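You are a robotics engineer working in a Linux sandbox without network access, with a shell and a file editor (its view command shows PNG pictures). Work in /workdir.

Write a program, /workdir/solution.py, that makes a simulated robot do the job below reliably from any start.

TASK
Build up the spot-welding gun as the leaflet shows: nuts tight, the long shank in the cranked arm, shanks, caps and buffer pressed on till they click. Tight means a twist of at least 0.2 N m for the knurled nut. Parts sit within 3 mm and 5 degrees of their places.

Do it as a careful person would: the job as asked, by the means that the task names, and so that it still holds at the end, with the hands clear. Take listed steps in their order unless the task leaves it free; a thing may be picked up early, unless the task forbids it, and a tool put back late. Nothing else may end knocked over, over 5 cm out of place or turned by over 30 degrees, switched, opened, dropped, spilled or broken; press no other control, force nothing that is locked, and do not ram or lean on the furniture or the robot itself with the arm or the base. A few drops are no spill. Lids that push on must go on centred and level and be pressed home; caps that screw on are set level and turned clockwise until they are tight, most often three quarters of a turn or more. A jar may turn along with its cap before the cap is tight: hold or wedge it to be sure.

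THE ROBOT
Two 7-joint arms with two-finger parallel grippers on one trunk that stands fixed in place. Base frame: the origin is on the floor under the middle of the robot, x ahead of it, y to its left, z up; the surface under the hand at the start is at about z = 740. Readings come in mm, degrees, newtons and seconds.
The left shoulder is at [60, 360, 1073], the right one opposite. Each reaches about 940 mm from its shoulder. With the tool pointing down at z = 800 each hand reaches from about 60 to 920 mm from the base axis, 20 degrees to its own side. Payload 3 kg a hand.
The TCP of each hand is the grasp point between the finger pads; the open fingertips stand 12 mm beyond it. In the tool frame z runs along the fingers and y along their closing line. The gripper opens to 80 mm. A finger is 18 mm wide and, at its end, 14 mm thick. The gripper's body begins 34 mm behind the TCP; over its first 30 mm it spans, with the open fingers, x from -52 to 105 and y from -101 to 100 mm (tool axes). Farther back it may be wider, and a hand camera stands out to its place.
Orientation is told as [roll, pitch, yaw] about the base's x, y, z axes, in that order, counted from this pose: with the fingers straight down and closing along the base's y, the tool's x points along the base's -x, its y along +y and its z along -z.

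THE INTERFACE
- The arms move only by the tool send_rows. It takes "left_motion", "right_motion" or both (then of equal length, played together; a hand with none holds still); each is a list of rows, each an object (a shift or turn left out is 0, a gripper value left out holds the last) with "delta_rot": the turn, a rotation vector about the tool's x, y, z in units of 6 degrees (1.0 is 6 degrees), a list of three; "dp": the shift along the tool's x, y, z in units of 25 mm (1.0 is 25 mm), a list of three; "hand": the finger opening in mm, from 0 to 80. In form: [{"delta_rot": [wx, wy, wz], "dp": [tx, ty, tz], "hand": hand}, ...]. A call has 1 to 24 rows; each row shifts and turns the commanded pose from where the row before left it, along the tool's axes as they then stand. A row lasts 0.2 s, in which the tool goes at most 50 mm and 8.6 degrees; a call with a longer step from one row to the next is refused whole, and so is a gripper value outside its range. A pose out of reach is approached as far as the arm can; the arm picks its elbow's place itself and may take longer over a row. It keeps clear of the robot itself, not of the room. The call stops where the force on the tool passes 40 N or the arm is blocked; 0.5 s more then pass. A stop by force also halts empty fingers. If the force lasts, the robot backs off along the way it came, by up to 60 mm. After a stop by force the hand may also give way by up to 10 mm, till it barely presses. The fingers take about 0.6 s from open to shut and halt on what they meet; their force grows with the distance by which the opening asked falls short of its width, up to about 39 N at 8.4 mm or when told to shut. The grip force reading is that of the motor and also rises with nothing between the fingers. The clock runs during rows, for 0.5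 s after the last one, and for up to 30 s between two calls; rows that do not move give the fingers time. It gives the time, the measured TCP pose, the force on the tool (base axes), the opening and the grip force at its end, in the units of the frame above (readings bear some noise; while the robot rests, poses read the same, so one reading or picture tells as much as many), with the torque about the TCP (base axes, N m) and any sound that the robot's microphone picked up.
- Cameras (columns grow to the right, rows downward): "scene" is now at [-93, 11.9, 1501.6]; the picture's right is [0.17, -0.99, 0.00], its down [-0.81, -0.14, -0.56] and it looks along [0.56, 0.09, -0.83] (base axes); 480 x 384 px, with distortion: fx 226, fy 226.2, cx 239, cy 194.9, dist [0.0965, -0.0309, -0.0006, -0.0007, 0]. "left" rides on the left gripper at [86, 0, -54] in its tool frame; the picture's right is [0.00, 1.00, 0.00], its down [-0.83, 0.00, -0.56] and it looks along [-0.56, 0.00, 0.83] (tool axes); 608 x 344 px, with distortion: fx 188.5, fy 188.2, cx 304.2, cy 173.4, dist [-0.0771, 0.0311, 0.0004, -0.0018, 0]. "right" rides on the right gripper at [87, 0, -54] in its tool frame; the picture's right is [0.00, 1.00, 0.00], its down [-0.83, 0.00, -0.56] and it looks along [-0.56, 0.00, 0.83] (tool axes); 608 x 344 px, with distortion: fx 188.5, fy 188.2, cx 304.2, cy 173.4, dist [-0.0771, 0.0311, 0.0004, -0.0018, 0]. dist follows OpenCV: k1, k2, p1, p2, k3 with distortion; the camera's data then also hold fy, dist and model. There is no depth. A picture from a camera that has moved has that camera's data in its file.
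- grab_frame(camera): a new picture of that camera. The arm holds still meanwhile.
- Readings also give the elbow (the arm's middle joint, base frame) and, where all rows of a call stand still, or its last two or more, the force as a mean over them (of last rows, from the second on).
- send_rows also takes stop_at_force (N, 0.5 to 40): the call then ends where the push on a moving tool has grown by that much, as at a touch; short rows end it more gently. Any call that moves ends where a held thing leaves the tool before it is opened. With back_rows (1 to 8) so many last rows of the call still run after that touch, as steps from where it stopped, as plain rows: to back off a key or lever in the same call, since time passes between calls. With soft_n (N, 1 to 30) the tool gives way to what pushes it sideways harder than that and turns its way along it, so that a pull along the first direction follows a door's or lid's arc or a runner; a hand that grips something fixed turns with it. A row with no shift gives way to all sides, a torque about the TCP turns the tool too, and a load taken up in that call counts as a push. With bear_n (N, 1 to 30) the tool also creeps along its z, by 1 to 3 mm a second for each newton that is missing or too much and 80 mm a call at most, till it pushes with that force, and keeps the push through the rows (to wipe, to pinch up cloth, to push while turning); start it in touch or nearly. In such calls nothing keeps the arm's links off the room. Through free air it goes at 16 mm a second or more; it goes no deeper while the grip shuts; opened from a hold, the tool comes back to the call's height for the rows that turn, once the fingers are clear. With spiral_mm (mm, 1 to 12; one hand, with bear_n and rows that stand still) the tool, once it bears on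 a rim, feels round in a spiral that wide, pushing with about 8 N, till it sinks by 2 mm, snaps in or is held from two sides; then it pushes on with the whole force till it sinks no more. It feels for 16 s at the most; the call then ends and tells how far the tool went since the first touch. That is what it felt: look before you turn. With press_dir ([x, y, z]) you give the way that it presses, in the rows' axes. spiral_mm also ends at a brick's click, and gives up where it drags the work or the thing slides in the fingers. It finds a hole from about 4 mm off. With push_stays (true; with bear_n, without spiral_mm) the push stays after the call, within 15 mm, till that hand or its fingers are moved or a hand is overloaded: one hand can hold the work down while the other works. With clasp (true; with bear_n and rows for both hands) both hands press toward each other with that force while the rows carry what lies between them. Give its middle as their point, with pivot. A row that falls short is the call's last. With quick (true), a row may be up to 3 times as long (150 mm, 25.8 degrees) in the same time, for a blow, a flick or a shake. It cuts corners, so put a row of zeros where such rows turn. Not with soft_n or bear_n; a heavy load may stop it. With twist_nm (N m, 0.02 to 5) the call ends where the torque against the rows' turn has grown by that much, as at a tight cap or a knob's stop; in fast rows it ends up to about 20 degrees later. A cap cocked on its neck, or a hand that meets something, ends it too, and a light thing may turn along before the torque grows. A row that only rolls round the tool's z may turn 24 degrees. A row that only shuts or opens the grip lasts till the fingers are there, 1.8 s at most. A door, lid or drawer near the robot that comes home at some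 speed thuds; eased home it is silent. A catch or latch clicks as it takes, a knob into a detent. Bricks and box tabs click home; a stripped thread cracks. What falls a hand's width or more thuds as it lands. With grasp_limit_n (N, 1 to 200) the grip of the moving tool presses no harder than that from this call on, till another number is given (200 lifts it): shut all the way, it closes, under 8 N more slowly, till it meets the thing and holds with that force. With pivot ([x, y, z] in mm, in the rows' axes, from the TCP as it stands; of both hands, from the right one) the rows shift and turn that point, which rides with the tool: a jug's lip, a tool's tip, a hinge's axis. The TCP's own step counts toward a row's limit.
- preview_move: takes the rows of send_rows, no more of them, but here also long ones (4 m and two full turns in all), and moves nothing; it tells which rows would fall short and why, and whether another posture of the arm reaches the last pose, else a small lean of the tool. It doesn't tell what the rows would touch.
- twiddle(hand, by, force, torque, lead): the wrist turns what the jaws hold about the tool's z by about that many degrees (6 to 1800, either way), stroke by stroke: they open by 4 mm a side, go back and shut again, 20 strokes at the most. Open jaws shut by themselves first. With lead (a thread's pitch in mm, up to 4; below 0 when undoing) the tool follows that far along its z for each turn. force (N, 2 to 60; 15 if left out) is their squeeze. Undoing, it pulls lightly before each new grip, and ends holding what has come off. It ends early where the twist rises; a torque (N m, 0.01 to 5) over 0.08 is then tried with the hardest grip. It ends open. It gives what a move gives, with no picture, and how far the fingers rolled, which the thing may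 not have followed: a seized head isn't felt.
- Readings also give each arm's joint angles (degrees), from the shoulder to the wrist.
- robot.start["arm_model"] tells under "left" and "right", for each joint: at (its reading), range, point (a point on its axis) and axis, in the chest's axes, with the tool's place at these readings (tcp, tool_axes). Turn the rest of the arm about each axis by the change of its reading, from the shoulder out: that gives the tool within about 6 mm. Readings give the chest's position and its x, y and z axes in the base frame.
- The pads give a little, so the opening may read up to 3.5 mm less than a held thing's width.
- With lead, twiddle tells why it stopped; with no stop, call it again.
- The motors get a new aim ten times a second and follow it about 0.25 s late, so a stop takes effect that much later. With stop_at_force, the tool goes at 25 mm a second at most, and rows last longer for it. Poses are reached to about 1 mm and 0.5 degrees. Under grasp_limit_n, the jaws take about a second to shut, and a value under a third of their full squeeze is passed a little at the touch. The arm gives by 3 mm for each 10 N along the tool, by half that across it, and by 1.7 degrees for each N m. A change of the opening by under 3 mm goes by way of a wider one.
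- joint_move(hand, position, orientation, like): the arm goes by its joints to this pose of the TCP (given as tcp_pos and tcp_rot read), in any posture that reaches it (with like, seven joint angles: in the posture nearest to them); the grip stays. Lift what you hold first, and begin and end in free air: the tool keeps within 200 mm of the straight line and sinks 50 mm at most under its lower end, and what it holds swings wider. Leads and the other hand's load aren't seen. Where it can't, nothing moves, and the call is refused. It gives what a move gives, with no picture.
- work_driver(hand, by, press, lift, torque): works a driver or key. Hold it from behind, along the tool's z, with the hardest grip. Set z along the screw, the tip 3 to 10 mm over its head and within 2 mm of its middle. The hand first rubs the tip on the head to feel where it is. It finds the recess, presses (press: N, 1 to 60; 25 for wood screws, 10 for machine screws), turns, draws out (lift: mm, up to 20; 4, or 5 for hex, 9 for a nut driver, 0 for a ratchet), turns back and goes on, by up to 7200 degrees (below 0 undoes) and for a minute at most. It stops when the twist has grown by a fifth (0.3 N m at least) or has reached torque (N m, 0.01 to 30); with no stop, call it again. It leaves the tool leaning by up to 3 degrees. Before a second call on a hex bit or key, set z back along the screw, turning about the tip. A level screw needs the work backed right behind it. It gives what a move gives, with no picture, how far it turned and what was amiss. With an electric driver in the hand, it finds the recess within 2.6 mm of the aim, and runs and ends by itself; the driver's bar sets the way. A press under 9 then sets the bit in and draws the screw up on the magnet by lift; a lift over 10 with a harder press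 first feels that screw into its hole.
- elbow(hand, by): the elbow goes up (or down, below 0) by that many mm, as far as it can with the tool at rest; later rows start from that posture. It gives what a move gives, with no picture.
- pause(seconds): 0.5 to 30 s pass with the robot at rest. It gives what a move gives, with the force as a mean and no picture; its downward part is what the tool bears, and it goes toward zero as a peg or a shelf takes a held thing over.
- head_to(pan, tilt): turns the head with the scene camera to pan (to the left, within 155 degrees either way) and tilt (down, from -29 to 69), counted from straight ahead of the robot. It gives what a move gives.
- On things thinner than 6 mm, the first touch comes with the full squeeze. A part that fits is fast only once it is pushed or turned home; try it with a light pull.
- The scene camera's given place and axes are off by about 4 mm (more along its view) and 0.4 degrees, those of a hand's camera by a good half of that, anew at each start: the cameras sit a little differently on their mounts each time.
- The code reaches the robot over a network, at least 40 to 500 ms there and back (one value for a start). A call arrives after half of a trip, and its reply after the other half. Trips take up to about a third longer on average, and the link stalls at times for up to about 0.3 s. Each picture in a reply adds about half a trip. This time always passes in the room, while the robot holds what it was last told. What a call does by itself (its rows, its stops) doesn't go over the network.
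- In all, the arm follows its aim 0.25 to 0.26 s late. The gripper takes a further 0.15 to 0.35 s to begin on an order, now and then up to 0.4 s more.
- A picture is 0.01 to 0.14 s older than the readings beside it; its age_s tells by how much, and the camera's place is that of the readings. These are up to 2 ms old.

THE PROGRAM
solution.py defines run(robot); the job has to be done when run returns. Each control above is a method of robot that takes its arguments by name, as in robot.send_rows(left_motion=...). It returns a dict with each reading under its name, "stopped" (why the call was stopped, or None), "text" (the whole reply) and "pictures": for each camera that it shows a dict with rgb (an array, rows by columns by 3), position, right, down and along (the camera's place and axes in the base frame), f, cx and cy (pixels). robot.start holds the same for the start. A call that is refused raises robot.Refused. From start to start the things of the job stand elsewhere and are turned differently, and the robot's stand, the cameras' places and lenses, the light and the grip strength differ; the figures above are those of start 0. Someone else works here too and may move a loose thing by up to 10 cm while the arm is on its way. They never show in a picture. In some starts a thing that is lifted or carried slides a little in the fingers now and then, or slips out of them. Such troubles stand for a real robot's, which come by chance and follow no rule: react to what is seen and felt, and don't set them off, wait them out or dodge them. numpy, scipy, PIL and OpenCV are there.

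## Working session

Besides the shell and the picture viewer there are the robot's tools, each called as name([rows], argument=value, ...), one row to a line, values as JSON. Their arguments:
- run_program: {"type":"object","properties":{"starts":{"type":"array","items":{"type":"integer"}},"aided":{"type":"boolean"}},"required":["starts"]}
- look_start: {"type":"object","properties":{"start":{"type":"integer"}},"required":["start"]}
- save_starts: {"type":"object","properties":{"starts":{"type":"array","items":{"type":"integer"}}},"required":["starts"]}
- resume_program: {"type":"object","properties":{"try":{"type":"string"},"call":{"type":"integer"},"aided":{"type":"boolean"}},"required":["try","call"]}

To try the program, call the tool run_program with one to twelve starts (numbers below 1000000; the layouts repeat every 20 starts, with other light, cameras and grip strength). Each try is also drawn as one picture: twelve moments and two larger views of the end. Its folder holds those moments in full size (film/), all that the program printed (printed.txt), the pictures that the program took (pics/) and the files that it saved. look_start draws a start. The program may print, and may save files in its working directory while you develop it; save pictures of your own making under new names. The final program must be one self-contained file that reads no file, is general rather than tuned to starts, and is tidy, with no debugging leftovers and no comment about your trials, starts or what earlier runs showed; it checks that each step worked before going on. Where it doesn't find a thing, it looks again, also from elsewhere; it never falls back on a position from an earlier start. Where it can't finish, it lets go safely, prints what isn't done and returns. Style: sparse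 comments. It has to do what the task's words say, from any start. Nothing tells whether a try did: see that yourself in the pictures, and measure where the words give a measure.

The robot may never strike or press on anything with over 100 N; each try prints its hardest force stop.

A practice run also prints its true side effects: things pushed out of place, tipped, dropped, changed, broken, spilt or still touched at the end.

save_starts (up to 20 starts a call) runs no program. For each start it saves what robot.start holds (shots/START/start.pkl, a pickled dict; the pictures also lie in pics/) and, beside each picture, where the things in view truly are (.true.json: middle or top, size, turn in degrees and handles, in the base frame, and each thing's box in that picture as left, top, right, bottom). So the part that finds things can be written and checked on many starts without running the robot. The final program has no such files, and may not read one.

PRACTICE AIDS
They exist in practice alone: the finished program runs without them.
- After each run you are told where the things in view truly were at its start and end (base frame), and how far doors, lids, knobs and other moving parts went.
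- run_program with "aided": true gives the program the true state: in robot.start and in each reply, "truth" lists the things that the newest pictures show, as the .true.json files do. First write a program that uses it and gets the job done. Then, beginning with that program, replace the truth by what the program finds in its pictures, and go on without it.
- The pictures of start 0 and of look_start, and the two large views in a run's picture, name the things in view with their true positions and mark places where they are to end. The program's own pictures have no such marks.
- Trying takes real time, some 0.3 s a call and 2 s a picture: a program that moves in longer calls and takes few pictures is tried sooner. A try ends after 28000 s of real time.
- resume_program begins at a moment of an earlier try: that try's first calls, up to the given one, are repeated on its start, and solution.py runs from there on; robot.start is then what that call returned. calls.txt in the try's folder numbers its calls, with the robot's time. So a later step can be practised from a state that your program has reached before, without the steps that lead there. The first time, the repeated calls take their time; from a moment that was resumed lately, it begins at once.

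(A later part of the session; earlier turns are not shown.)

run_program(starts=[40,41,42,43,44,45,46,47,48,49,50,51], aided=true)

```text
start 40: the program ran to its end; ended at 2522 s after 1577 calls; force stops 0; side effects: none; picture: runs/017_start40/film.png
truly, at the start (base frame, mm): straight copper arm middle [257.0, 215.0, 750.0], turned -83.0 degrees; black clamp plate middle [352.0, 302.0, 745.0], turned -92.0 degrees; thrust washer middle [599.0, -163.0, 757.0], turned -87.0 degrees; cranked moving arm middle [482.0, 562.0, 760.0], turned -139.0 degrees; large pivot bush middle [502.0, -93.0, 752.0], turned -97.0 degrees; spacer sleeve middle [337.0, -248.0, 755.0], turned -38.0 degrees; green side plate middle [331.0, 111.0, 745.0], turned -83.0 degrees; small link bush middle [601.0, -211.0, 755.0], turned 175.0 degrees; braided copper shunt middle [485.0, 353.0, 747.0], turned 166.0 degrees; knurled nut middle [248.0, 62.0, 747.0], turned 168.0 degrees; knurled nut middle [275.0, -273.0, 747.0], turned 76.0 degrees; knurled nut middle [268.0, -182.0, 747.0], turned 166.0 degrees; knurled nut middle [373.0, -184.0, 747.0], turned 78.0 degrees; knurled nut middle [331.0, 12.0, 747.0], turned 138.0 degrees; rubber buffer middle [395.0, -393.0, 749.0], turned 71.0 degrees; short electrode shank middle [469.0, -165.0, 756.0], turned 93.0 degrees
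truly, at the end (base frame, mm): straight copper arm middle [396.0, 170.0, 785.0], turned -90.0 degrees; black clamp plate middle [396.0, 96.0, 800.0], turned -90.0 degrees; cranked moving arm middle [523.0, 173.0, 795.0], turned -90.0 degrees; large pivot bush middle [496.0, 90.0, 788.0], turned -50.0 degrees; spacer sleeve middle [496.0, 26.0, 785.0], turned -7.0 degrees; green side plate middle [496.0, 58.0, 805.0], turned -90.0 degrees; small link bush middle [558.0, 82.0, 793.0], turned 142.0 degrees; link pin middle [558.0, 82.0, 793.0], turned -169.0 degrees; braided copper shunt middle [485.0, 100.0, 802.0], turned -90.0 degrees; knurled nut middle [396.0, 96.0, 812.0], turned 153.0 degrees; knurled nut middle [442.0, 52.0, 807.0], turned 49.0 degrees; knurled nut middle [496.0, 26.0, 818.0], turned -163.0 degrees; knurled nut middle [496.0, 90.0, 818.0], turned 116.0 degrees; knurled nut middle [527.0, 150.0, 807.0], turned -74.0 degrees; rubber buffer middle [563.0, 134.0, 784.0], turned 120.0 degrees; short electrode shank middle [412.0, 265.0, 785.0], turned 90.0 degrees
Stopped: the hands cannot get at the cap. Not fitted: cap.

start 41: the program ran to its end; ended at 4470 s after 2897 calls; force stops 0; side effects: none; picture: runs/017_start41/film.png
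truly, at the start (base frame, mm): straight copper arm middle [437.0, 269.0, 750.0], turned 106.0 degrees; black clamp plate middle [456.0, 476.0, 745.0], turned 37.0 degrees; thrust washer middle [677.0, -60.0, 757.0], turned -90.0 degrees; cranked moving arm middle [493.0, 580.0, 760.0], turned 0.0 degrees; large pivot bush middle [759.0, 15.0, 752.0], turned 17.0 degrees; spacer sleeve middle [456.0, -290.0, 755.0], turned 46.0 degrees; green side plate middle [472.0, 34.0, 745.0], turned 11.0 degrees; small link bush middle [391.0, 21.0, 747.0], turned 131.0 degrees; link pin middle [435.0, 86.0, 759.0], turned -134.0 degrees; braided copper shunt middle [751.0, 554.0, 747.0], turned -119.0 degrees; knurled nut middle [384.0, 106.0, 747.0], turned -116.0 degrees; knurled nut middle [667.0, -277.0, 747.0], turned 83.0 degrees; knurled nut middle [445.0, -79.0, 747.0], turned -11.0 degrees; knurled nut middle [433.0, -189.0, 747.0], turned 17.0 degrees; knurled nut middle [461.0, 130.0, 747.0], turned -95.0 degrees; rubber buffer middle [397.0, -118.0, 749.0], turned -55.0 degrees
truly, at the end (base frame, mm): straight copper arm middle [546.0, 270.0, 785.0], turned -90.0 degrees; black clamp plate middle [546.0, 196.0, 800.0], turned -90.0 degrees; cranked moving arm middle [674.0, 272.0, 795.0], turned -90.0 degrees; spacer sleeve middle [646.0, 126.0, 785.0], turned 114.0 degrees; green side plate middle [646.0, 158.0, 805.0], turned -90.0 degrees; small link bush middle [708.0, 182.0, 793.0], turned 143.0 degrees; link pin middle [708.0, 182.0, 793.0], turned -124.0 degrees; braided copper shunt middle [635.0, 200.0, 802.0], turned -91.0 degrees; knurled nut middle [646.0, 190.0, 818.0], turned -84.0 degrees; knurled nut middle [678.0, 249.0, 807.0], turned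 50.0 degrees; knurled nut middle [646.0, 126.0, 818.0], turned 24.0 degrees; knurled nut middle [592.0, 152.0, 807.0], turned -4.0 degrees; knurled nut middle [546.0, 196.0, 812.0], turned 174.0 degrees; rubber buffer middle [713.0, 234.0, 784.0], turned -29.0 degrees; short electrode shank middle [562.0, 365.0, 785.0], turned 90.0 degrees; domed electrode cap middle [583.0, 365.0, 785.0], turned 90.0 degrees

start 42: the program ran to its end; ended at 2537 s after 1384 calls; force stops 2, the hardest at 46 N; side effects: none; picture: runs/017_start42/film.png
truly, at the start (base frame, mm): straight copper arm middle [321.0, 68.0, 750.0], turned -87.0 degrees; black clamp plate middle [582.0, 233.0, 745.0], turned -15.0 degrees; thrust washer middle [577.0, -210.0, 757.0], turned -90.0 degrees; cranked moving arm middle [368.0, 361.0, 760.0], turned 85.0 degrees; large pivot bush middle [685.0, 145.0, 752.0], turned -149.0 degrees; spacer sleeve middle [356.0, -400.0, 755.0], turned -60.0 degrees; green side plate middle [376.0, 70.0, 745.0], turned -94.0 degrees; small link bush middle [646.0, -293.0, 747.0], turned 70.0 degrees; link pin middle [660.0, -77.0, 759.0], turned -95.0 degrees; braided copper shunt middle [599.0, 348.0, 747.0], turned 33.0 degrees; knurled nut middle [305.0, -84.0, 747.0], turned -106.0 degrees; knurled nut middle [306.0, -355.0, 747.0], turned -144.0 degrees; knurled nut middle [331.0, -292.0, 747.0], turned 178.0 degrees; knurled nut middle [309.0, -234.0, 747.0], turned 156.0 degrees; knurled nut middle [381.0, -17.0, 747.0], turned -179.0 degrees; rubber buffer middle [649.0, -197.0, 749.0], turned 18.0 degrees
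truly, at the end (base frame, mm): straight copper arm middle [446.0, 120.0, 785.0], turned -90.0 degrees; black clamp plate middle [446.0, 46.0, 800.0], turned -90.0 degrees; cranked moving arm middle [569.0, 124.0, 795.0], turned -86.0 degrees; spacer sleeve middle [546.0, -24.0, 785.0], turned -45.0 degrees; green side plate middle [546.0, 8.0, 805.0], turned -90.0 degrees; small link bush middle [608.0, 36.0, 796.0], turned 110.0 degrees; link pin middle [608.0, 36.0, 797.0], turned -77.0 degrees; braided copper shunt middle [526.0, 56.0, 802.0], turned -96.0 degrees; knurled nut middle [446.0, 46.0, 812.0], turned -125.0 degrees; knurled nut middle [516.0, 23.0, 767.0], turned 120.0 degrees; knurled nut middle [494.0, -2.0, 848.0], turned -138.0 degrees; knurled nut middle [546.0, -24.0, 818.0], turned 177.0 degrees; knurled nut middle [546.0, 40.0, 818.0], turned -158.0 degrees; rubber buffer middle [613.0, 84.0, 784.0], turned 78.0 degrees; short electrode shank middle [447.0, -204.0, 756.0], turned 90.0 degrees; domed electrode cap middle [452.0, -301.0, 756.0], turned 90.0 degrees
Stopped: the hands cannot get at the nut. Not fitted: nut, nut, short shank, long shank, cap, cap.

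start 43: the program ran to its end; ended at 1112 s after 616 calls; force stops 0; side effects: xgun pivot on the floor; picture: runs/017_start43/film.png
truly, at the start (base frame, mm): straight copper arm middle [293.0, 279.0, 750.0], turned -89.0 degrees; black clamp plate middle [382.0, 362.0, 745.0], turned -99.0 degrees; thrust washer middle [577.0, -110.0, 757.0], turned -90.0 degrees; cranked moving arm middle [352.0, 530.0, 760.0], turned -119.0 degrees; large pivot bush middle [646.0, -196.0, 752.0], turned -144.0 degrees; spacer sleeve middle [495.0, -62.0, 755.0], turned -81.0 degrees; green side plate middle [529.0, 373.0, 745.0], turned -62.0 degrees; small link bush middle [301.0, -163.0, 747.0], turned -175.0 degrees; link pin middle [495.0, -268.0, 767.0], turned -175.0 degrees; braided copper shunt middle [619.0, 524.0, 747.0], turned -124.0 degrees; knurled nut middle [349.0, -139.0, 747.0], turned -13.0 degrees; knurled nut middle [315.0, 78.0, 747.0], turned 55.0 degrees; knurled nut middle [344.0, -6.0, 747.0], turned 167.0 degrees; knurled nut middle [328.0, -236.0, 747.0], turned 45.0 degrees; knurled nut middle [665.0, -255.0, 747.0], turned -162.0 degrees; rubber buffer middle [681.0, -172.0, 749.0], turned -99.0 degrees
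truly, at the end (base frame, mm): straight copper arm middle [446.0, 220.0, 785.0], turned -90.0 degrees; black clamp plate middle [446.0, 146.0, 800.0], turned 90.0 degrees; cranked moving arm middle [573.0, 222.0, 795.0], turned -89.0 degrees; spacer sleeve middle [546.0, 76.0, 785.0], turned -9.0 degrees; green side plate middle [529.0, 373.0, 745.0], turned -62.0 degrees; small link bush middle [301.0, -163.0, 747.0], turned -175.0 degrees; link pin middle [495.0, -268.0, 767.0], turned -175.0 degrees; braided copper shunt middle [619.0, 524.0, 747.0], turned -124.0 degrees; knurled nut middle [349.0, -139.0, 747.0], turned -13.0 degrees; knurled nut middle [446.0, 146.0, 812.0], turned 40.0 degrees; knurled nut middle [344.0, -6.0, 747.0], turned 167.0 degrees; knurled nut middle [328.0, -236.0, 747.0], turned 45.0 degrees; knurled nut middle [665.0, -255.0, 747.0], turned -162.0 degrees; rubber buffer middle [613.0, 184.0, 784.0], turned -84.0 degrees; short electrode shank middle [448.0, -104.0, 756.0], turned 90.0 degrees; domed electrode cap middle [452.0, -201.0, 756.0], turned 90.0 degrees
Stopped: the large bush is nowhere to be seen. Not fitted: large bush, small bush, pin, side plate, nut, nut, shunt, nut, nut, short shank, long shank, cap, cap.

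start 44: the program ran to its end; ended at 2413 s after 1391 calls; force stops 1, the hardest at 40 N; side effects: none; picture: runs/017_start44/film.png
truly, at the start (base frame, mm): straight copper arm middle [299.0, 212.0, 750.0], turned -92.0 degrees; black clamp plate middle [420.0, 267.0, 745.0], turned 142.0 degrees; thrust washer middle [491.0, -181.0, 757.0], turned -82.0 degrees; cranked moving arm middle [313.0, 497.0, 760.0], turned -96.0 degrees; large pivot bush middle [654.0, -156.0, 752.0], turned 127.0 degrees; spacer sleeve middle [676.0, -77.0, 755.0], turned 48.0 degrees; green side plate middle [298.0, 19.0, 745.0], turned 9.0 degrees; small link bush middle [299.0, -293.0, 747.0], turned -46.0 degrees; link pin middle [359.0, 101.0, 759.0], turned -176.0 degrees; braided copper shunt middle [472.0, 542.0, 747.0], turned 1.0 degrees; knurled nut middle [361.0, -118.0, 747.0], turned 87.0 degrees; knurled nut middle [286.0, -346.0, 747.0], turned 13.0 degrees; knurled nut middle [291.0, -199.0, 747.0], turned 124.0 degrees; knurled nut middle [311.0, -36.0, 747.0], turned 179.0 degrees; knurled nut middle [489.0, -118.0, 747.0], turned 12.0 degrees; rubber buffer middle [753.0, -166.0, 749.0], turned 8.0 degrees
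truly, at the end (base frame, mm): straight copper arm middle [396.0, 170.0, 785.0], turned -90.0 degrees; black clamp plate middle [396.0, 96.0, 800.0], turned 90.0 degrees; cranked moving arm middle [524.0, 173.0, 795.0], turned -90.0 degrees; spacer sleeve middle [496.0, 26.0, 785.0], turned 3.0 degrees; green side plate middle [496.0, 58.0, 805.0], turned 90.0 degrees; small link bush middle [558.0, 82.0, 793.0], turned -3.0 degrees; link pin middle [558.0, 82.0, 793.0], turned 57.0 degrees; braided copper shunt middle [485.0, 101.0, 802.0], turned -90.0 degrees; knurled nut middle [496.0, 26.0, 818.0], turned 123.0 degrees; knurled nut middle [528.0, 150.0, 807.0], turned 56.0 degrees; knurled nut middle [442.0, 52.0, 807.0], turned 61.0 degrees; knurled nut middle [396.0, 96.0, 812.0], turned 130.0 degrees; knurled nut middle [496.0, 90.0, 818.0], turned 80.0 degrees; rubber buffer middle [563.0, 134.0, 784.0], turned 36.0 degrees; domed electrode cap middle [432.0, 265.0, 785.0], turned 90.0 degrees; long electrode shank middle [510.0, 265.0, 785.0], turned 90.0 degrees

start 45: the program ran to its end; ended at 1141 s after 597 calls; force stops 1, the hardest at 40 N; side effects: none; picture: runs/017_start45/film.png
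truly, at the start (base frame, mm): straight copper arm middle [312.0, 297.0, 750.0], turned -87.0 degrees; black clamp plate middle [566.0, 428.0, 745.0], turned -170.0 degrees; thrust washer middle [588.0, -87.0, 757.0], turned -90.0 degrees; cranked moving arm middle [334.0, 539.0, 760.0], turned -93.0 degrees; large pivot bush middle [526.0, 3.0, 751.0], turned -180.0 degrees; spacer sleeve middle [505.0, -85.0, 763.0], turned 13.0 degrees; green side plate middle [443.0, 403.0, 745.0], turned 83.0 degrees; small link bush middle [382.0, -100.0, 747.0], turned -31.0 degrees; link pin middle [303.0, -147.0, 759.0], turned 124.0 degrees; braided copper shunt middle [489.0, 579.0, 747.0], turned 30.0 degrees; knurled nut middle [391.0, 212.0, 747.0], turned 131.0 degrees; knurled nut middle [480.0, -293.0, 747.0], turned 108.0 degrees; knurled nut middle [313.0, -33.0, 747.0], turned 12.0 degrees; knurled nut middle [391.0, -30.0, 747.0], turned 65.0 degrees; knurled nut middle [384.0, -294.0, 747.0], turned -146.0 degrees; rubber buffer middle [659.0, -114.0, 749.0], turned 148.0 degrees
truly, at the end (base frame, mm): straight copper arm middle [446.0, 270.0, 785.0], turned -90.0 degrees; black clamp plate middle [446.0, 196.0, 800.0], turned 90.0 degrees; thrust washer middle [546.0, 190.0, 772.0], turned 116.0 degrees; cranked moving arm middle [334.0, 539.0, 760.0], turned -93.0 degrees; large pivot bush middle [526.0, 3.0, 751.0], turned -180.0 degrees; spacer sleeve middle [533.0, 64.0, 769.0], turned 9.0 degrees; green side plate middle [350.0, 77.0, 745.0], turned -30.0 degrees; small link bush middle [382.0, -100.0, 747.0], turned -31.0 degrees; link pin middle [303.0, -147.0, 759.0], turned 124.0 degrees; knurled nut middle [391.0, 212.0, 747.0], turned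 131.0 degrees; knurled nut middle [480.0, -293.0, 747.0], turned 108.0 degrees; knurled nut middle [313.0, -33.0, 747.0], turned 12.0 degrees; knurled nut middle [446.0, 196.0, 812.0], turned 20.0 degrees; knurled nut middle [384.0, -294.0, 747.0], turned -146.0 degrees; rubber buffer middle [613.0, 234.0, 784.0], turned 175.0 degrees; short electrode shank middle [459.0, -81.0, 756.0], turned 90.0 degrees
Stopped: the sleeve is nowhere to be seen. Not fitted: sleeve, cranked arm, large bush, small bush, pin, side plate, nut, nut, shunt, nut, nut, short shank, long shank, cap, cap.

start 46: the program ran to its end; ended at 3173 s after 1751 calls; force stops 0; side effects: none; picture: runs/017_start46/film.png
truly, at the start (base frame, mm): straight copper arm middle [300.0, 227.0, 750.0], turned -96.0 degrees; black clamp plate middle [383.0, 280.0, 745.0], turned -63.0 degrees; thrust washer middle [585.0, -170.0, 757.0], turned -89.0 degrees; cranked moving arm middle [449.0, 595.0, 760.0], turned -48.0 degrees; large pivot bush middle [331.0, -271.0, 752.0], turned 169.0 degrees; spacer sleeve middle [352.0, -93.0, 755.0], turned 178.0 degrees; green side plate middle [374.0, 134.0, 745.0], turned -86.0 degrees; small link bush middle [666.0, -217.0, 747.0], turned 68.0 degrees; link pin middle [639.0, 50.0, 759.0], turned 82.0 degrees; braided copper shunt middle [438.0, 392.0, 747.0], turned 7.0 degrees; knurled nut middle [281.0, -40.0, 747.0], turned -98.0 degrees; knurled nut middle [719.0, -199.0, 747.0], turned 124.0 degrees; knurled nut middle [325.0, 52.0, 747.0], turned -29.0 degrees; knurled nut middle [347.0, -22.0, 747.0], turned -64.0 degrees; knurled nut middle [324.0, -171.0, 747.0], turned -152.0 degrees; rubber buffer middle [573.0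, -110.0, 749.0], turned -127.0 degrees
truly, at the end (base frame, mm): straight copper arm middle [446.0, 170.0, 785.0], turned -90.0 degrees; black clamp plate middle [446.0, 96.0, 800.0], turned -90.0 degrees; cranked moving arm middle [578.0, 172.0, 795.0], turned -93.0 degrees; large pivot bush middle [546.0, 90.0, 788.0], turned 171.0 degrees; spacer sleeve middle [546.0, 26.0, 785.0], turned 178.0 degrees; green side plate middle [546.0, 58.0, 805.0], turned -90.0 degrees; small link bush middle [607.0, 79.0, 795.0], turned 66.0 degrees; link pin middle [607.0, 79.0, 796.0], turned 56.0 degrees; braided copper shunt middle [536.0, 100.0, 802.0], turned -91.0 degrees; knurled nut middle [546.0, 26.0, 818.0], turned -61.0 degrees; knurled nut middle [581.0, 149.0, 807.0], turned 109.0 degrees; knurled nut middle [446.0, 96.0, 812.0], turned -51.0 degrees; knurled nut middle [546.0, 90.0, 818.0], turned -49.0 degrees; knurled nut middle [492.0, 52.0, 807.0], turned -66.0 degrees; rubber buffer middle [613.0, 134.0, 784.0], turned -51.0 degrees; short electrode shank middle [462.0, 265.0, 785.0], turned 90.0 degrees
Stopped: the hands cannot get at the cap. Not fitted: cap.

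start 47: the program ran to its end; ended at 2213 s after 1242 calls; force stops 1, the hardest at 40 N; side effects: none; picture: runs/017_start47/film.png
truly, at the start (base frame, mm): straight copper arm middle [560.0, 295.0, 750.0], turned -90.0 degrees; black clamp plate middle [571.0, 138.0, 745.0], turned 11.0 degrees; thrust washer middle [788.0, -34.0, 757.0], turned -91.0 degrees; cranked moving arm middle [569.0, 600.0, 760.0], turned -90.0 degrees; large pivot bush middle [515.0, -240.0, 752.0], turned -55.0 degrees; spacer sleeve middle [862.0, 146.0, 749.0], turned -82.0 degrees; green side plate middle [725.0, 468.0, 745.0], turned -62.0 degrees; small link bush middle [848.0, -8.0, 747.0], turned -132.0 degrees; link pin middle [835.0, 39.0, 759.0], turned 131.0 degrees; braided copper shunt middle [782.0, 697.0, 747.0], turned -154.0 degrees; knurled nut middle [589.0, 4.0, 747.0], turned -76.0 degrees; knurled nut middle [652.0, 34.0, 747.0], turned -75.0 degrees; knurled nut middle [580.0, -175.0, 747.0], turned 11.0 degrees; knurled nut middle [897.0, -89.0, 747.0], turned 107.0 degrees; knurled nut middle [593.0, -111.0, 747.0], turned -168.0 degrees; rubber buffer middle [559.0, -58.0, 749.0], turned -44.0 degrees
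truly, at the end (base frame, mm): straight copper arm middle [645.0, 320.0, 785.0], turned -90.0 degrees; black clamp plate middle [646.0, 246.0, 800.0], turned -90.0 degrees; cranked moving arm middle [775.0, 323.0, 795.0], turned -91.0 degrees; large pivot bush middle [746.0, 240.0, 788.0], turned -13.0 degrees; spacer sleeve middle [746.0, 176.0, 785.0], turned -23.0 degrees; green side plate middle [746.0, 208.0, 805.0], turned 90.0 degrees; small link bush middle [808.0, 232.0, 793.0], turned -117.0 degrees; link pin middle [808.0, 232.0, 793.0], turned -153.0 degrees; braided copper shunt middle [735.0, 250.0, 802.0], turned -91.0 degrees; knurled nut middle [646.0, 246.0, 812.0], turned -149.0 degrees; knurled nut middle [692.0, 202.0, 807.0], turned -77.0 degrees; knurled nut middle [746.0, 176.0, 818.0], turned 48.0 degrees; knurled nut middle [779.0, 300.0, 807.0], turned 74.0 degrees; knurled nut middle [746.0, 240.0, 818.0], turned -160.0 degrees; rubber buffer middle [813.0, 284.0, 784.0], turned 0.0 degrees; short electrode shank middle [660.0, 415.0, 785.0], turned 90.0 degrees
Stopped: the hands cannot get at the cap. Not fitted: cap.

start 48: the program ran to its end; ended at 3243 s after 1732 calls; force stops 0; side effects: none; picture: runs/017_start48/film.png
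truly, at the start (base frame, mm): straight copper arm middle [401.0, 304.0, 750.0], turned -89.0 degrees; black clamp plate middle [669.0, 623.0, 745.0], turned -73.0 degrees; thrust washer middle [654.0, -77.0, 757.0], turned -97.0 degrees; cranked moving arm middle [471.0, 569.0, 760.0], turned -107.0 degrees; large pivot bush middle [647.0, 2.0, 751.0], turned 140.0 degrees; spacer sleeve middle [787.0, -98.0, 755.0], turned -18.0 degrees; green side plate middle [475.0, 233.0, 745.0], turned -90.0 degrees; small link bush middle [550.0, -208.0, 755.0], turned 97.0 degrees; link pin middle [633.0, -136.0, 767.0], turned -120.0 degrees; braided copper shunt middle [654.0, 463.0, 747.0], turned -31.0 degrees; knurled nut middle [482.0, 137.0, 747.0], turned 177.0 degrees; knurled nut middle [442.0, -45.0, 747.0], turned -64.0 degrees; knurled nut middle [433.0, -138.0, 747.0], turned 6.0 degrees; knurled nut middle [389.0, -159.0, 747.0], turned -82.0 degrees; knurled nut middle [401.0, -266.0, 747.0], turned 177.0 degrees; rubber buffer middle [827.0, -58.0, 749.0], turned -145.0 degrees
truly, at the end (base frame, mm): straight copper arm middle [546.0, 270.0, 785.0], turned -90.0 degrees; black clamp plate middle [546.0, 196.0, 800.0], turned -90.0 degrees; cranked moving arm middle [676.0, 272.0, 795.0], turned -91.0 degrees; large pivot bush middle [646.0, 190.0, 788.0], turned -175.0 degrees; spacer sleeve middle [646.0, 126.0, 785.0], turned 7.0 degrees; green side plate middle [646.0, 158.0, 805.0], turned -90.0 degrees; small link bush middle [708.0, 181.0, 793.0], turned 110.0 degrees; link pin middle [708.0, 181.0, 793.0], turned -79.0 degrees; braided copper shunt middle [618.0, 229.0, 769.0], turned -95.0 degrees; knurled nut middle [546.0, 196.0, 812.0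], turned 104.0 degrees; knurled nut middle [646.0, 190.0, 818.0], turned -28.0 degrees; knurled nut middle [646.0, 126.0, 818.0], turned 5.0 degrees; knurled nut middle [592.0, 152.0, 809.0], turned 9.0 degrees; knurled nut middle [680.0, 249.0, 807.0], turned -101.0 degrees; rubber buffer middle [713.0, 234.0, 784.0], turned 137.0 degrees; short electrode shank middle [562.0, 365.0, 785.0], turned 90.0 degrees
Stopped: the hands cannot get at the cap. Not fitted: cap.

start 49: the program ran to its end; ended at 2169 s after 1147 calls; force stops 0; side effects: none; picture: runs/017_start49/film.png
truly, at the start (base frame, mm): straight copper arm middle [323.0, 161.0, 750.0], turned -85.0 degrees; black clamp plate middle [548.0, 312.0, 745.0], turned -59.0 degrees; thrust washer middle [580.0, -133.0, 757.0], turned -85.0 degrees; cranked moving arm middle [349.0, 406.0, 760.0], turned 81.0 degrees; large pivot bush middle [360.0, -317.0, 752.0], turned 8.0 degrees; spacer sleeve middle [544.0, -298.0, 763.0], turned -143.0 degrees; green side plate middle [387.0, 95.0, 745.0], turned -88.0 degrees; small link bush middle [584.0, -250.0, 756.0], turned 88.0 degrees; link pin middle [304.0, -152.0, 759.0], turned 21.0 degrees; braided copper shunt middle [528.0, 475.0, 747.0], turned -129.0 degrees; knurled nut middle [461.0, 281.0, 747.0], turned -81.0 degrees; knurled nut middle [316.0, -79.0, 747.0], turned 51.0 degrees; knurled nut middle [363.0, 5.0, 747.0], turned 12.0 degrees; knurled nut middle [666.0, -164.0, 747.0], turned -30.0 degrees; knurled nut middle [660.0, -356.0, 747.0], turned -158.0 degrees; rubber buffer middle [495.0, -377.0, 749.0], turned 172.0 degrees
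truly, at the end (base frame, mm): straight copper arm middle [446.0, 170.0, 785.0], turned -90.0 degrees; black clamp plate middle [446.0, 96.0, 800.0], turned -90.0 degrees; thrust washer middle [546.0, 90.0, 773.0], turned 62.0 degrees; cranked moving arm middle [575.0, 173.0, 795.0], turned -90.0 degrees; large pivot bush middle [546.0, 90.0, 788.0], turned 40.0 degrees; spacer sleeve middle [546.0, 26.0, 785.0], turned -82.0 degrees; green side plate middle [546.0, 58.0, 805.0], turned -90.0 degrees; link pin middle [608.0, 82.0, 792.0], turned 51.0 degrees; braided copper shunt middle [535.0, 107.0, 822.0], turned -86.0 degrees; knurled nut middle [446.0, 96.0, 812.0], turned -122.0 degrees; knurled nut middle [357.0, 88.0, 747.0], turned 137.0 degrees; knurled nut middle [546.0, 90.0, 818.0], turned 6.0 degrees; knurled nut middle [546.0, 26.0, 818.0], turned 16.0 degrees; knurled nut middle [660.0, -356.0, 747.0], turned -158.0 degrees; rubber buffer middle [613.0, 134.0, 784.0], turned -146.0 degrees; short electrode shank middle [450.0, -139.0, 756.0], turned 95.0 degrees
Stopped: the nut would not go on. Not fitted: nut, nut, short shank, long shank, cap, cap.

start 50: the program ran to its end; ended at 4392 s after 2466 calls; force stops 1, the hardest at 40 N; side effects: none; picture: runs/017_start50/film.png
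truly, at the start (base frame, mm): straight copper arm middle [428.0, 391.0, 750.0], turned -79.0 degrees; black clamp plate middle [428.0, 186.0, 745.0], turned 100.0 degrees; thrust washer middle [677.0, -10.0, 757.0], turned -90.0 degrees; cranked moving arm middle [515.0, 678.0, 760.0], turned -109.0 degrees; large pivot bush middle [740.0, -124.0, 752.0], turned 125.0 degrees; spacer sleeve middle [506.0, 72.0, 755.0], turned -172.0 degrees; green side plate middle [493.0, 162.0, 745.0], turned 107.0 degrees; small link bush middle [739.0, 41.0, 747.0], turned -176.0 degrees; link pin middle [449.0, -87.0, 759.0], turned -11.0 degrees; braided copper shunt middle [688.0, 441.0, 747.0], turned -172.0 degrees; knurled nut middle [561.0, 419.0, 747.0], turned -19.0 degrees; knurled nut middle [466.0, -220.0, 747.0], turned 104.0 degrees; knurled nut middle [550.0, 51.0, 747.0], turned -118.0 degrees; knurled nut middle [459.0, 76.0, 747.0], turned -117.0 degrees; knurled nut middle [410.0, 12.0, 747.0], turned -79.0 degrees; rubber buffer middle [398.0, -109.0, 749.0], turned -118.0 degrees
truly, at the end (base frame, mm): straight copper arm middle [546.0, 320.0, 785.0], turned -90.0 degrees; black clamp plate middle [546.0, 246.0, 800.0], turned 90.0 degrees; cranked moving arm middle [673.0, 323.0, 795.0], turned -90.0 degrees; large pivot bush middle [646.0, 240.0, 788.0], turned 151.0 degrees; spacer sleeve middle [646.0, 176.0, 785.0], turned -21.0 degrees; green side plate middle [646.0, 208.0, 805.0], turned 90.0 degrees; small link bush middle [708.0, 232.0, 792.0], turned -72.0 degrees; link pin middle [708.0, 232.0, 792.0], turned 9.0 degrees; braided copper shunt middle [609.0, 288.0, 763.0], turned -73.0 degrees; knurled nut middle [546.0, 246.0, 812.0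], turned -151.0 degrees; knurled nut middle [592.0, 202.0, 807.0], turned 92.0 degrees; knurled nut middle [678.0, 300.0, 807.0], turned -33.0 degrees; knurled nut middle [646.0, 240.0, 818.0], turned -116.0 degrees; knurled nut middle [646.0, 176.0, 818.0], turned -46.0 degrees; rubber buffer middle [713.0, 284.0, 784.0], turned -75.0 degrees; short electrode shank middle [564.0, 415.0, 784.0], turned 90.0 degrees
Stopped: the cap would not go on. Not fitted: cap.

start 51: the program ran to its end; ended at 3119 s after 1598 calls; force stops 0; side effects: none; picture: runs/017_start51/film.png
truly, at the start (base frame, mm): straight copper arm middle [263.0, 243.0, 750.0], turned -91.0 degrees; black clamp plate middle [311.0, 254.0, 745.0], turned 85.0 degrees; thrust washer middle [509.0, -115.0, 757.0], turned -91.0 degrees; cranked moving arm middle [286.0, 478.0, 760.0], turned -87.0 degrees; large pivot bush middle [348.0, -29.0, 752.0], turned 173.0 degrees; spacer sleeve middle [468.0, -223.0, 763.0], turned -19.0 degrees; green side plate middle [298.0, 38.0, 745.0], turned -11.0 degrees; small link bush middle [523.0, -312.0, 747.0], turned -23.0 degrees; link pin middle [547.0, -55.0, 759.0], turned -147.0 degrees; braided copper shunt middle [463.0, 459.0, 747.0], turned 106.0 degrees; knurled nut middle [313.0, -187.0, 747.0], turned -97.0 degrees; knurled nut middle [246.0, -87.0, 747.0], turned -91.0 degrees; knurled nut middle [280.0, -29.0, 747.0], turned -98.0 degrees; knurled nut middle [383.0, -323.0, 747.0], turned 121.0 degrees; knurled nut middle [275.0, -131.0, 747.0], turned 176.0 degrees; rubber buffer middle [568.0, -348.0, 749.0], turned -102.0 degrees
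truly, at the end (base frame, mm): straight copper arm middle [396.0, 220.0, 785.0], turned -90.0 degrees; black clamp plate middle [396.0, 146.0, 800.0], turned -90.0 degrees; cranked moving arm middle [525.0, 223.0, 795.0], turned -91.0 degrees; large pivot bush middle [496.0, 140.0, 788.0], turned -99.0 degrees; spacer sleeve middle [496.0, 77.0, 785.0], turned -15.0 degrees; green side plate middle [496.0, 108.0, 805.0], turned -89.0 degrees; small link bush middle [558.0, 132.0, 793.0], turned -42.0 degrees; link pin middle [558.0, 132.0, 793.0], turned -101.0 degrees; braided copper shunt middle [485.0, 150.0, 802.0], turned -90.0 degrees; knurled nut middle [442.0, 102.0, 807.0], turned -165.0 degrees; knurled nut middle [496.0, 140.0, 818.0], turned -56.0 degrees; knurled nut middle [396.0, 146.0, 812.0], turned -119.0 degrees; knurled nut middle [529.0, 200.0, 807.0], turned 146.0 degrees; knurled nut middle [496.0, 76.0, 818.0], turned -148.0 degrees; rubber buffer middle [563.0, 184.0, 784.0], turned -57.0 degrees; short electrode shank middle [412.0, 315.0, 785.0], turned 90.0 degrees
Stopped: the hands cannot get at the cap. Not fitted: cap.
```

```bash
cd /workdir; for s in 40 47 51; do echo == $s; python lg.py 017_start$s 16,17,18,19 | cut -c1-210 | head -70; done
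```

```text
== 40
STEP 16 short shank t1782.6 pic115
 choose 2.9 fit L17/0 y3 short shank [469.6 -164.4 756.5] t89 1s
  approach p116 q0.83 off [0.7 -0.4 0.0] -0.0 
  take gap 14.6/16.0 q0.77 
  register p118 host [-6.1 -100.0 35.0] 0.0  <T[-0.8 0.4 0.2] t0 y-0>
  hold p118 True [0.0 0.0 0.0] [0.0 0.0 0.0] 
  push calls 17 at [-0.8 0.3 1.3] drop 0 misses  ['snap'] pitch 18
  fast ['snap']
STEP 17 long shank t1826.8 pic118
  register p119 host [-1.2 0.2 35.0] 1.3  <T[-1.0 -0.6 0.2] t0 y-0>
  register p120 host [-1.0 -0.3 35.0] -0.7  <T[-1.4 -0.4 0.2] t0 y-0>
  swing calls 10
 choose 1.1 fit L0/0 y3 long shank [479.6 -211.1 756.5] t89 0s
  approach p121 q0.81 off [1.2 -1.8 0.0] -0.0 
  take gap 14.8/16.0 q0.76 
  register p123 host [-0.3 -0.3 35.0] -0.7  <T[-1.3 0.2 0.2] t0 y-0>
  hold p123 True [0.0 0.0 0.0] [0.0 0.0 0.0] 
  push calls 18 at [0.6 -0.5 -1.3] drop 0 misses  ['snap'] pitch 0
  register p124 host [0.3 0.0 35.0] -0.9  <T[-1.0 0.0 0.2] t0 y-0>
  pinch 3:59.3 200:71.2 ['snap']
  fast ['snap']
STEP 18 cap t1905.7 pic124
 choose 1.6 fit R0/0 y3 cap [480.0 -261.2 756.4] t89 0s
  elbow sag 68
  approach p125 q0.55 off [0.5 0.4 -0.0] 1.8 
  take gap 14.5/16.0 q0.61 
  register p127 host [-6.6 -100.0 35.0] 0.0  <T[-0.8 -0.1 0.2] t0 y-0>
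  hold p127 True [0.0 0.0 0.0] [0.0 0.0 0.0] 
  push calls 13 at [-0.6 -0.3 2.7] drop 0 misses  [] pitch 0
  register p128 host [-7.4 -100.5 35.0] -0.1  <T[-0.3 -0.9 0.2] t0 y0>
  pinch 3:60.1* 200:73.6 ['snap', 'pop']
  elbow sag 92
 !reseat short shank 4:15.8 200:15.2 ['snap', 'pop', 'snap']
  fast ['snap', 'pop', 'snap']
STEP 19 cap t2009.0 pic128
 choose 2.1 fit R0/0 y3 cap [480.8 -308.2 756.1] t89 0s
  approach p129 q0.64 off [0.2 -1.4 -0.0] 0.6 
  take gap 14.9/16.0 q0.67 
  register p131 host [-0.2 0.0 35.0] 0.0  <T[0.4 -0.9 0.2] t0 y-1>
  hold p131 True [-0.1 -0.0 0.3] [-0.0 -7.8 -0.0] 
  register p132 host [-0.0 0.0 35.0] 0.0  <T[0.4 -0.8 0.2] t0 y-1>
  hold p132 True [0.0 0.0 0.0] [0.0 0.0 0.0] 
  push calls 21 at [2.1 0.4 -3.7] drop 0 misses  ['pop'] pitch 8
  register p133 host [-0.5 -0.2 35.0] -1.2  <T[-1.2 -0.7 0.2] t0 y-1>
 !pinch failed 3:63.0 200:79.7 ['pop']
 !search cap [482.0 264.1 775.0]
 !review 3 last p136 forgot [] found ['cap [472.3 265.8 751.2] t180'] missing []
 !not fast ['pop']
 choose 21.2 relay R-10/0 y0 cap [472.3 265.8 751.2] t180 10s
  elbow sag 101
  approach p137 q0.47 off [2.3 0.9 0.0] 0.0 
  take gap 14.7/16.0 q0.00 
 !set_down
 !search cap [301.6 1.6 749.5]
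  elbow sag 74
 !review 3 last p141 forgot [] found ['cap [298.8 4.6 748.0] t89'] missing []
 choose 2.6 fit L0/-5 y-237 cap [298.8 4.6 748.0] t89 0s
  approach p142 q0.77 off [-0.2 -0.7 0.0] -0.3 
  take gap 14.8/16.0 q0.57 
  register p144 host [-1.0 -0.2 35.0] -1.2  <T[-3.2 0.9 0.2] t0 y1>
  hold p144 True [0.0 0.0 0.0] [0.0 0.0 0.0] 
 !push calls 11 at [0.7 -0.9 4.3] drop 0 misses [-0.1 1.3] ['pop', 'snap'] pitch 0
  register p145 host [0.2 -0.1 35.0] -1.3  <T[-1.5 0.1 0.2] t0 y0>
 !pinch failed 3:60.6 200:80.0 ['pop', 'snap']
 !search cap [485.5 265.4 775.0]
 !review 3 last p148 forgot [] found ['cap [489.0 248.2 749.0] t77'] missing []
 !not fast ['pop', 'snap']
 choose inf None None 9s
 !search cap [489.0 248.2 749.0]
 !review 3 last p151 forgot [] found ['cap [489.2 247.3 747.5] t90'] missing []
== 47
STEP 16 short shank t1709.8 pic108
 choose 3.0 fit L0/6 y-1 short shank [657.6 -25.3 756.1] t89 0s
  approach p109 q0.80 off [0.2 0.5 0.0] -0.2  <T[0.1 -0.2 -0.1] t90>
  take gap 14.3/16.0 q0.71  <T[-0.2 -0.7 -0.2] t90>
  register p111 host [-6.8 -100.0 35.0] 0.0  <T[0.4 -0.6 0.5] t0 y0>
  hold p111 True [0.0 0.0 0.0] [0.0 0.0 0.0]  <T[-0.3 -0.0 -0.4] t90>
  push calls 16 at [-0.9 0.6 0.6] drop 0 misses  [] pitch 0
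  register p112 host [-7.1 -100.3 35.0] 0.6  <T[1.5 -0.9 0.5] t0 y-1>
  pinch 3:46.5* 200:57.9 ['snap']
  fast ['snap']
STEP 17 long shank t1776.4 pic112
  elbow sag 65
  register p113 host [-0.8 0.8 35.0] -0.5  <T[1.0 -1.4 0.5] t0 y-0>
  swing calls 4
 choose 1.3 fit L0/0 y-1 long shank [663.5 -72.4 756.1] t89 <T[0.5 0.4 -0.1] t90> 0s
  approach p114 q0.78 off [0.7 0.5 -0.0] 0.3  <T[-0.2 -0.1 -0.1] t90>
  take gap 14.6/16.0 q0.80  <T[-0.3 -0.2 -0.2] t90>
  register p116 host [-0.6 0.8 35.0] -0.5  <T[1.0 -1.2 0.5] t0 y-0>
  hold p116 True [0.0 0.0 0.0] [0.0 0.0 0.0]  <T[-0.5 -0.7 -0.4] t90>
  push calls 15 at [0.8 0.5 -1.8] drop 0 misses  ['snap'] pitch 0
  register p117 host [0.3 1.2 35.0] -1.0  <T[-0.1 -0.1 0.5] t0 y0>
  pinch 3:59.2 200:72.1 ['snap']
  fast ['snap']
STEP 18 cap t1849.2 pic117
 choose 2.3 fit L-10/0 y-1 cap [659.9 -122.3 755.8] t89 1s
  approach p118 q0.60 off [1.5 0.3 0.0] 3.8  <T[-0.4 0.0 0.2] t90>
  take gap 15.1/16.0 q0.71  <T[-1.1 0.0 -0.1] t90>
  register p120 host [-6.8 -100.3 35.0] 0.6  <T[0.5 -0.6 0.5] t0 y-1>
  hold p120 True [0.0 0.0 0.0] [0.0 0.0 0.0]  <T[-1.6 0.2 0.3] t90>
  push calls 14 at [-0.1 0.2 3.5] drop 0 misses  [] pitch 10
  register p121 host [-7.2 -100.5 35.0] 0.5  <T[0.6 -1.1 0.5] t0 y-0>
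  pinch 3:61.4 6:61.3 9:61.2 12:59.7* 200:73.0 ['snap', 'pop']
 !reseat short shank 4:15.7 200:15.2 ['snap', 'pop', 'snap']
  fast ['snap', 'pop', 'snap']
STEP 19 cap t1959.0 pic121
 choose 3.2 fit L-18/0 y-1 cap [656.5 -169.4 755.8] t89 <T[26.5 584.4 29.2] t90> 0s
  approach p122 q0.55 off [0.7 0.8 0.0] -0.1  <T[-0.1 -0.3 0.2] t90>
  take gap 17.6/16.0 q0.48  <T[-0.6 -0.5 0.0] t90>
 !travel failed left [711.1 414.9 805.9] [692.9 -83.2 878.1] stopped in row 5 (left hand): the force on the tool passed its limit at 40 N (the readings are from after the stop)
 !bring failed gap 0.0
 !search cap [692.9 -83.2 775.0]
  elbow sag 99
 !review 3 last p126 forgot [] found [] missing ['cap']
  elbow sag 75
 !review 8 last p131 forgot [] found [] missing ['cap']
  elbow sag 86
  elbow sag 67
  elbow sag 68
  elbow sag 90
 !review 26 last p149 forgot [] found ['cap [860.2 240.6 746.3] t91'] missing []
 choose inf None None 4s
 !search cap [860.2 240.6 746.3]
  elbow sag 67
 !review 3 last p152 forgot [] found ['cap [859.3 240.8 747.9] t89 <T[-177.3 174.2 37.1] t90>'] missing []
 choose inf None None 4s
 !search cap [859.3 240.8 747.9]
 !review 3 last p155 forgot [] found ['cap [860.7 241.5 754.1] t35'] missing []
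 choose 22.0 relay L3/21 y-179 cap [860.7 241.5 754.1] t35 8s
  approach p156 q0.46 off [-0.7 -0.8 0.0] -3.6  <T[0.0 -0.8 -6.1] t90>
 !search cap [860.4 241.2 754.1]
 !review 3 last p159 forgot [] found ['cap [860.4 237.3 747.9] t89 <T[-178.4 177.7 37.1] t90>'] missing []
 !take failed
 choose inf None None 4s
END calls 1242 pics 159 sim 2213.0 real 3361 cpu 264 MB 265

== 51
STEP 16 short shank t1922.1 pic118
 choose 4.1 fit L0/11 y0 short shank [379.2 -107.9 756.2] t89 1s
  approach p119 q0.80 off [0.7 -0.8 0.0] -0.2 
  take gap 14.3/16.0 q0.74 
  register p121 host [-6.8 -100.0 35.0] 0.0  <T[0.4 0.6 0.1] t0 y0>
  hold p121 True [0.0 0.0 0.0] [0.0 0.0 0.0] 
  push calls 14 at [-0.4 0.8 0.8] drop 0 misses  ['snap'] pitch 0
  fast ['snap']
STEP 17 long shank t1969.8 pic121
  register p122 host [-0.3 0.6 35.0] -1.0  <T[0.5 0.4 0.1] t0 y0>
  swing calls 2
 choose 1.1 fit L0/0 y0 long shank [385.8 -155.1 756.1] t89 0s
  approach p123 q0.79 off [0.7 -0.5 -0.0] -0.1 
  take gap 14.6/16.0 q0.79 
  register p125 host [0.3 0.6 35.0] -1.0  <T[0.5 1.0 0.1] t0 y0>
  hold p125 True [0.0 0.0 0.0] [0.0 0.0 0.0] 
  push calls 17 at [0.4 1.1 -1.2] drop 0 misses  [] pitch 0
  register p126 host [0.2 0.4 35.0] -1.6  <T[-0.2 1.2 0.1] t0 y-0>
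  pinch 3:59.3* 200:71.5 ['snap']
  fast ['snap']
STEP 18 cap t2049.6 pic126
 choose 1.5 fit L0/0 y-1 cap [382.7 -205.1 756.0] t89 0s
  approach p127 q0.61 off [0.9 -0.7 0.0] -0.1 
  take gap 15.0/16.0 q0.68 
  register p129 host [-6.6 -100.0 35.0] 0.0  <T[0.4 0.8 0.1] t0 y0>
  hold p129 True [0.0 0.0 0.0] [0.0 0.0 0.0] 
  push calls 14 at [0.2 0.1 2.7] drop 0 misses  [] pitch 0
  register p130 host [-6.0 -99.9 35.0] 0.1  <T[0.4 1.4 0.1] t0 y-0>
  pinch 3:61.5 6:60.4* 200:73.2 ['snap', 'pop']
 !reseat short shank 4:15.4 200:15.0 ['snap', 'pop']
  register p131 host [-5.8 -99.7 35.0] 0.1  <T[0.2 1.6 0.1] t0 y-0>
  pinch 3:60.6 6:60.6 9:60.3 12:60.5 15:60.5 18:60.5 200:73.1 ['snap', 'pop']
 !reseat short shank 4:15.7 200:14.9 ['snap', 'pop', 'snap']
  fast ['snap', 'pop', 'snap']
STEP 19 cap t2256.1 pic131
 choose 1.6 fit L0/0 y0 cap [380.0 -252.1 755.9] t89 0s
  approach p132 q0.68 off [0.6 -0.6 0.0] -0.7 
  take gap 14.8/16.0 q0.76 
  register p134 host [0.4 0.0 35.0] 0.0  <T[2.5 0.6 0.1] t0 y-1>
  hold p134 True [0.0 0.0 0.0] [0.0 0.0 0.0] 
  push calls 21 at [0.4 1.5 -5.1] drop 0 misses  [] pitch 0
  register p135 host [0.0 0.2 35.0] -1.7  <T[-0.3 1.1 0.1] t0 y-0>
  pinch 3:74.4 6:74.4 9:73.2* 200:79.9 ['snap', 'pop']
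 !reseat long shank 4:15.6 200:14.5* ['snap', 'pop', 'pop', 'snap']
  register p136 host [0.0 0.2 35.0] -1.3  <T[0.4 0.9 0.1] t0 y0>
 !pinch failed 3:59.5 200:80.2 ['snap', 'pop', 'pop', 'snap']
 !search cap [480.9 312.7 775.0]
 !review 3 last p139 forgot [] found ['cap [467.8 313.1 751.2] t180'] missing []
 !not fast ['snap', 'pop', 'pop', 'snap']
 choose 23.3 relay L0/0 y-39 cap [467.8 313.1 751.2] t180 9s
  approach p140 q0.69 off [0.0 0.3 0.0] 0.0 
  take gap 14.7/16.0 q0.63 
 !set_down
 !search cap [300.2 0.3 758.8]
  elbow sag 106
 !review 3 last p144 forgot [] found ['cap [298.9 -2.6 747.9] t89'] missing []
 choose 1.6 fit L17/0 y-115 cap [298.9 -2.6 747.9] t89 0s
  approach p145 q0.56 off [0.6 -0.1 -0.0] 6.2 
  take gap 14.8/16.0 q0.53 
  register p147 host [-0.6 0.2 35.0] -1.3  <T[-2.6 2.3 0.1] t0 y2>
  hold p147 True [0.0 0.0 0.0] [0.0 0.0 0.0] 
 !push calls 23 at [1.6 -1.0 4.2] drop 0 misses [0.5 0.7] [-1.3 -0.4] ['snap', 'pop', 'pop', 'snap'] pitch 18
  register p148 host [-0.4 0.1 35.0] -2.7  <T[0.5 1.3 0.1] t0 y-0>
 !pinch failed 3:59.6 200:79.6 ['snap', 'pop', 'pop', 'snap']
 !search cap [485.2 314.1 775.0]
 !review 3 last p151 forgot [] found [] missing ['cap']
 !review 8 last p156 forgot [] found [] missing ['cap']
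  elbow sag 80
 !review 26 last p174 forgot [] found ['cap [534.9 289.1 748.0] t89'] missing []
 !not fast ['snap', 'pop', 'pop', 'snap']
```

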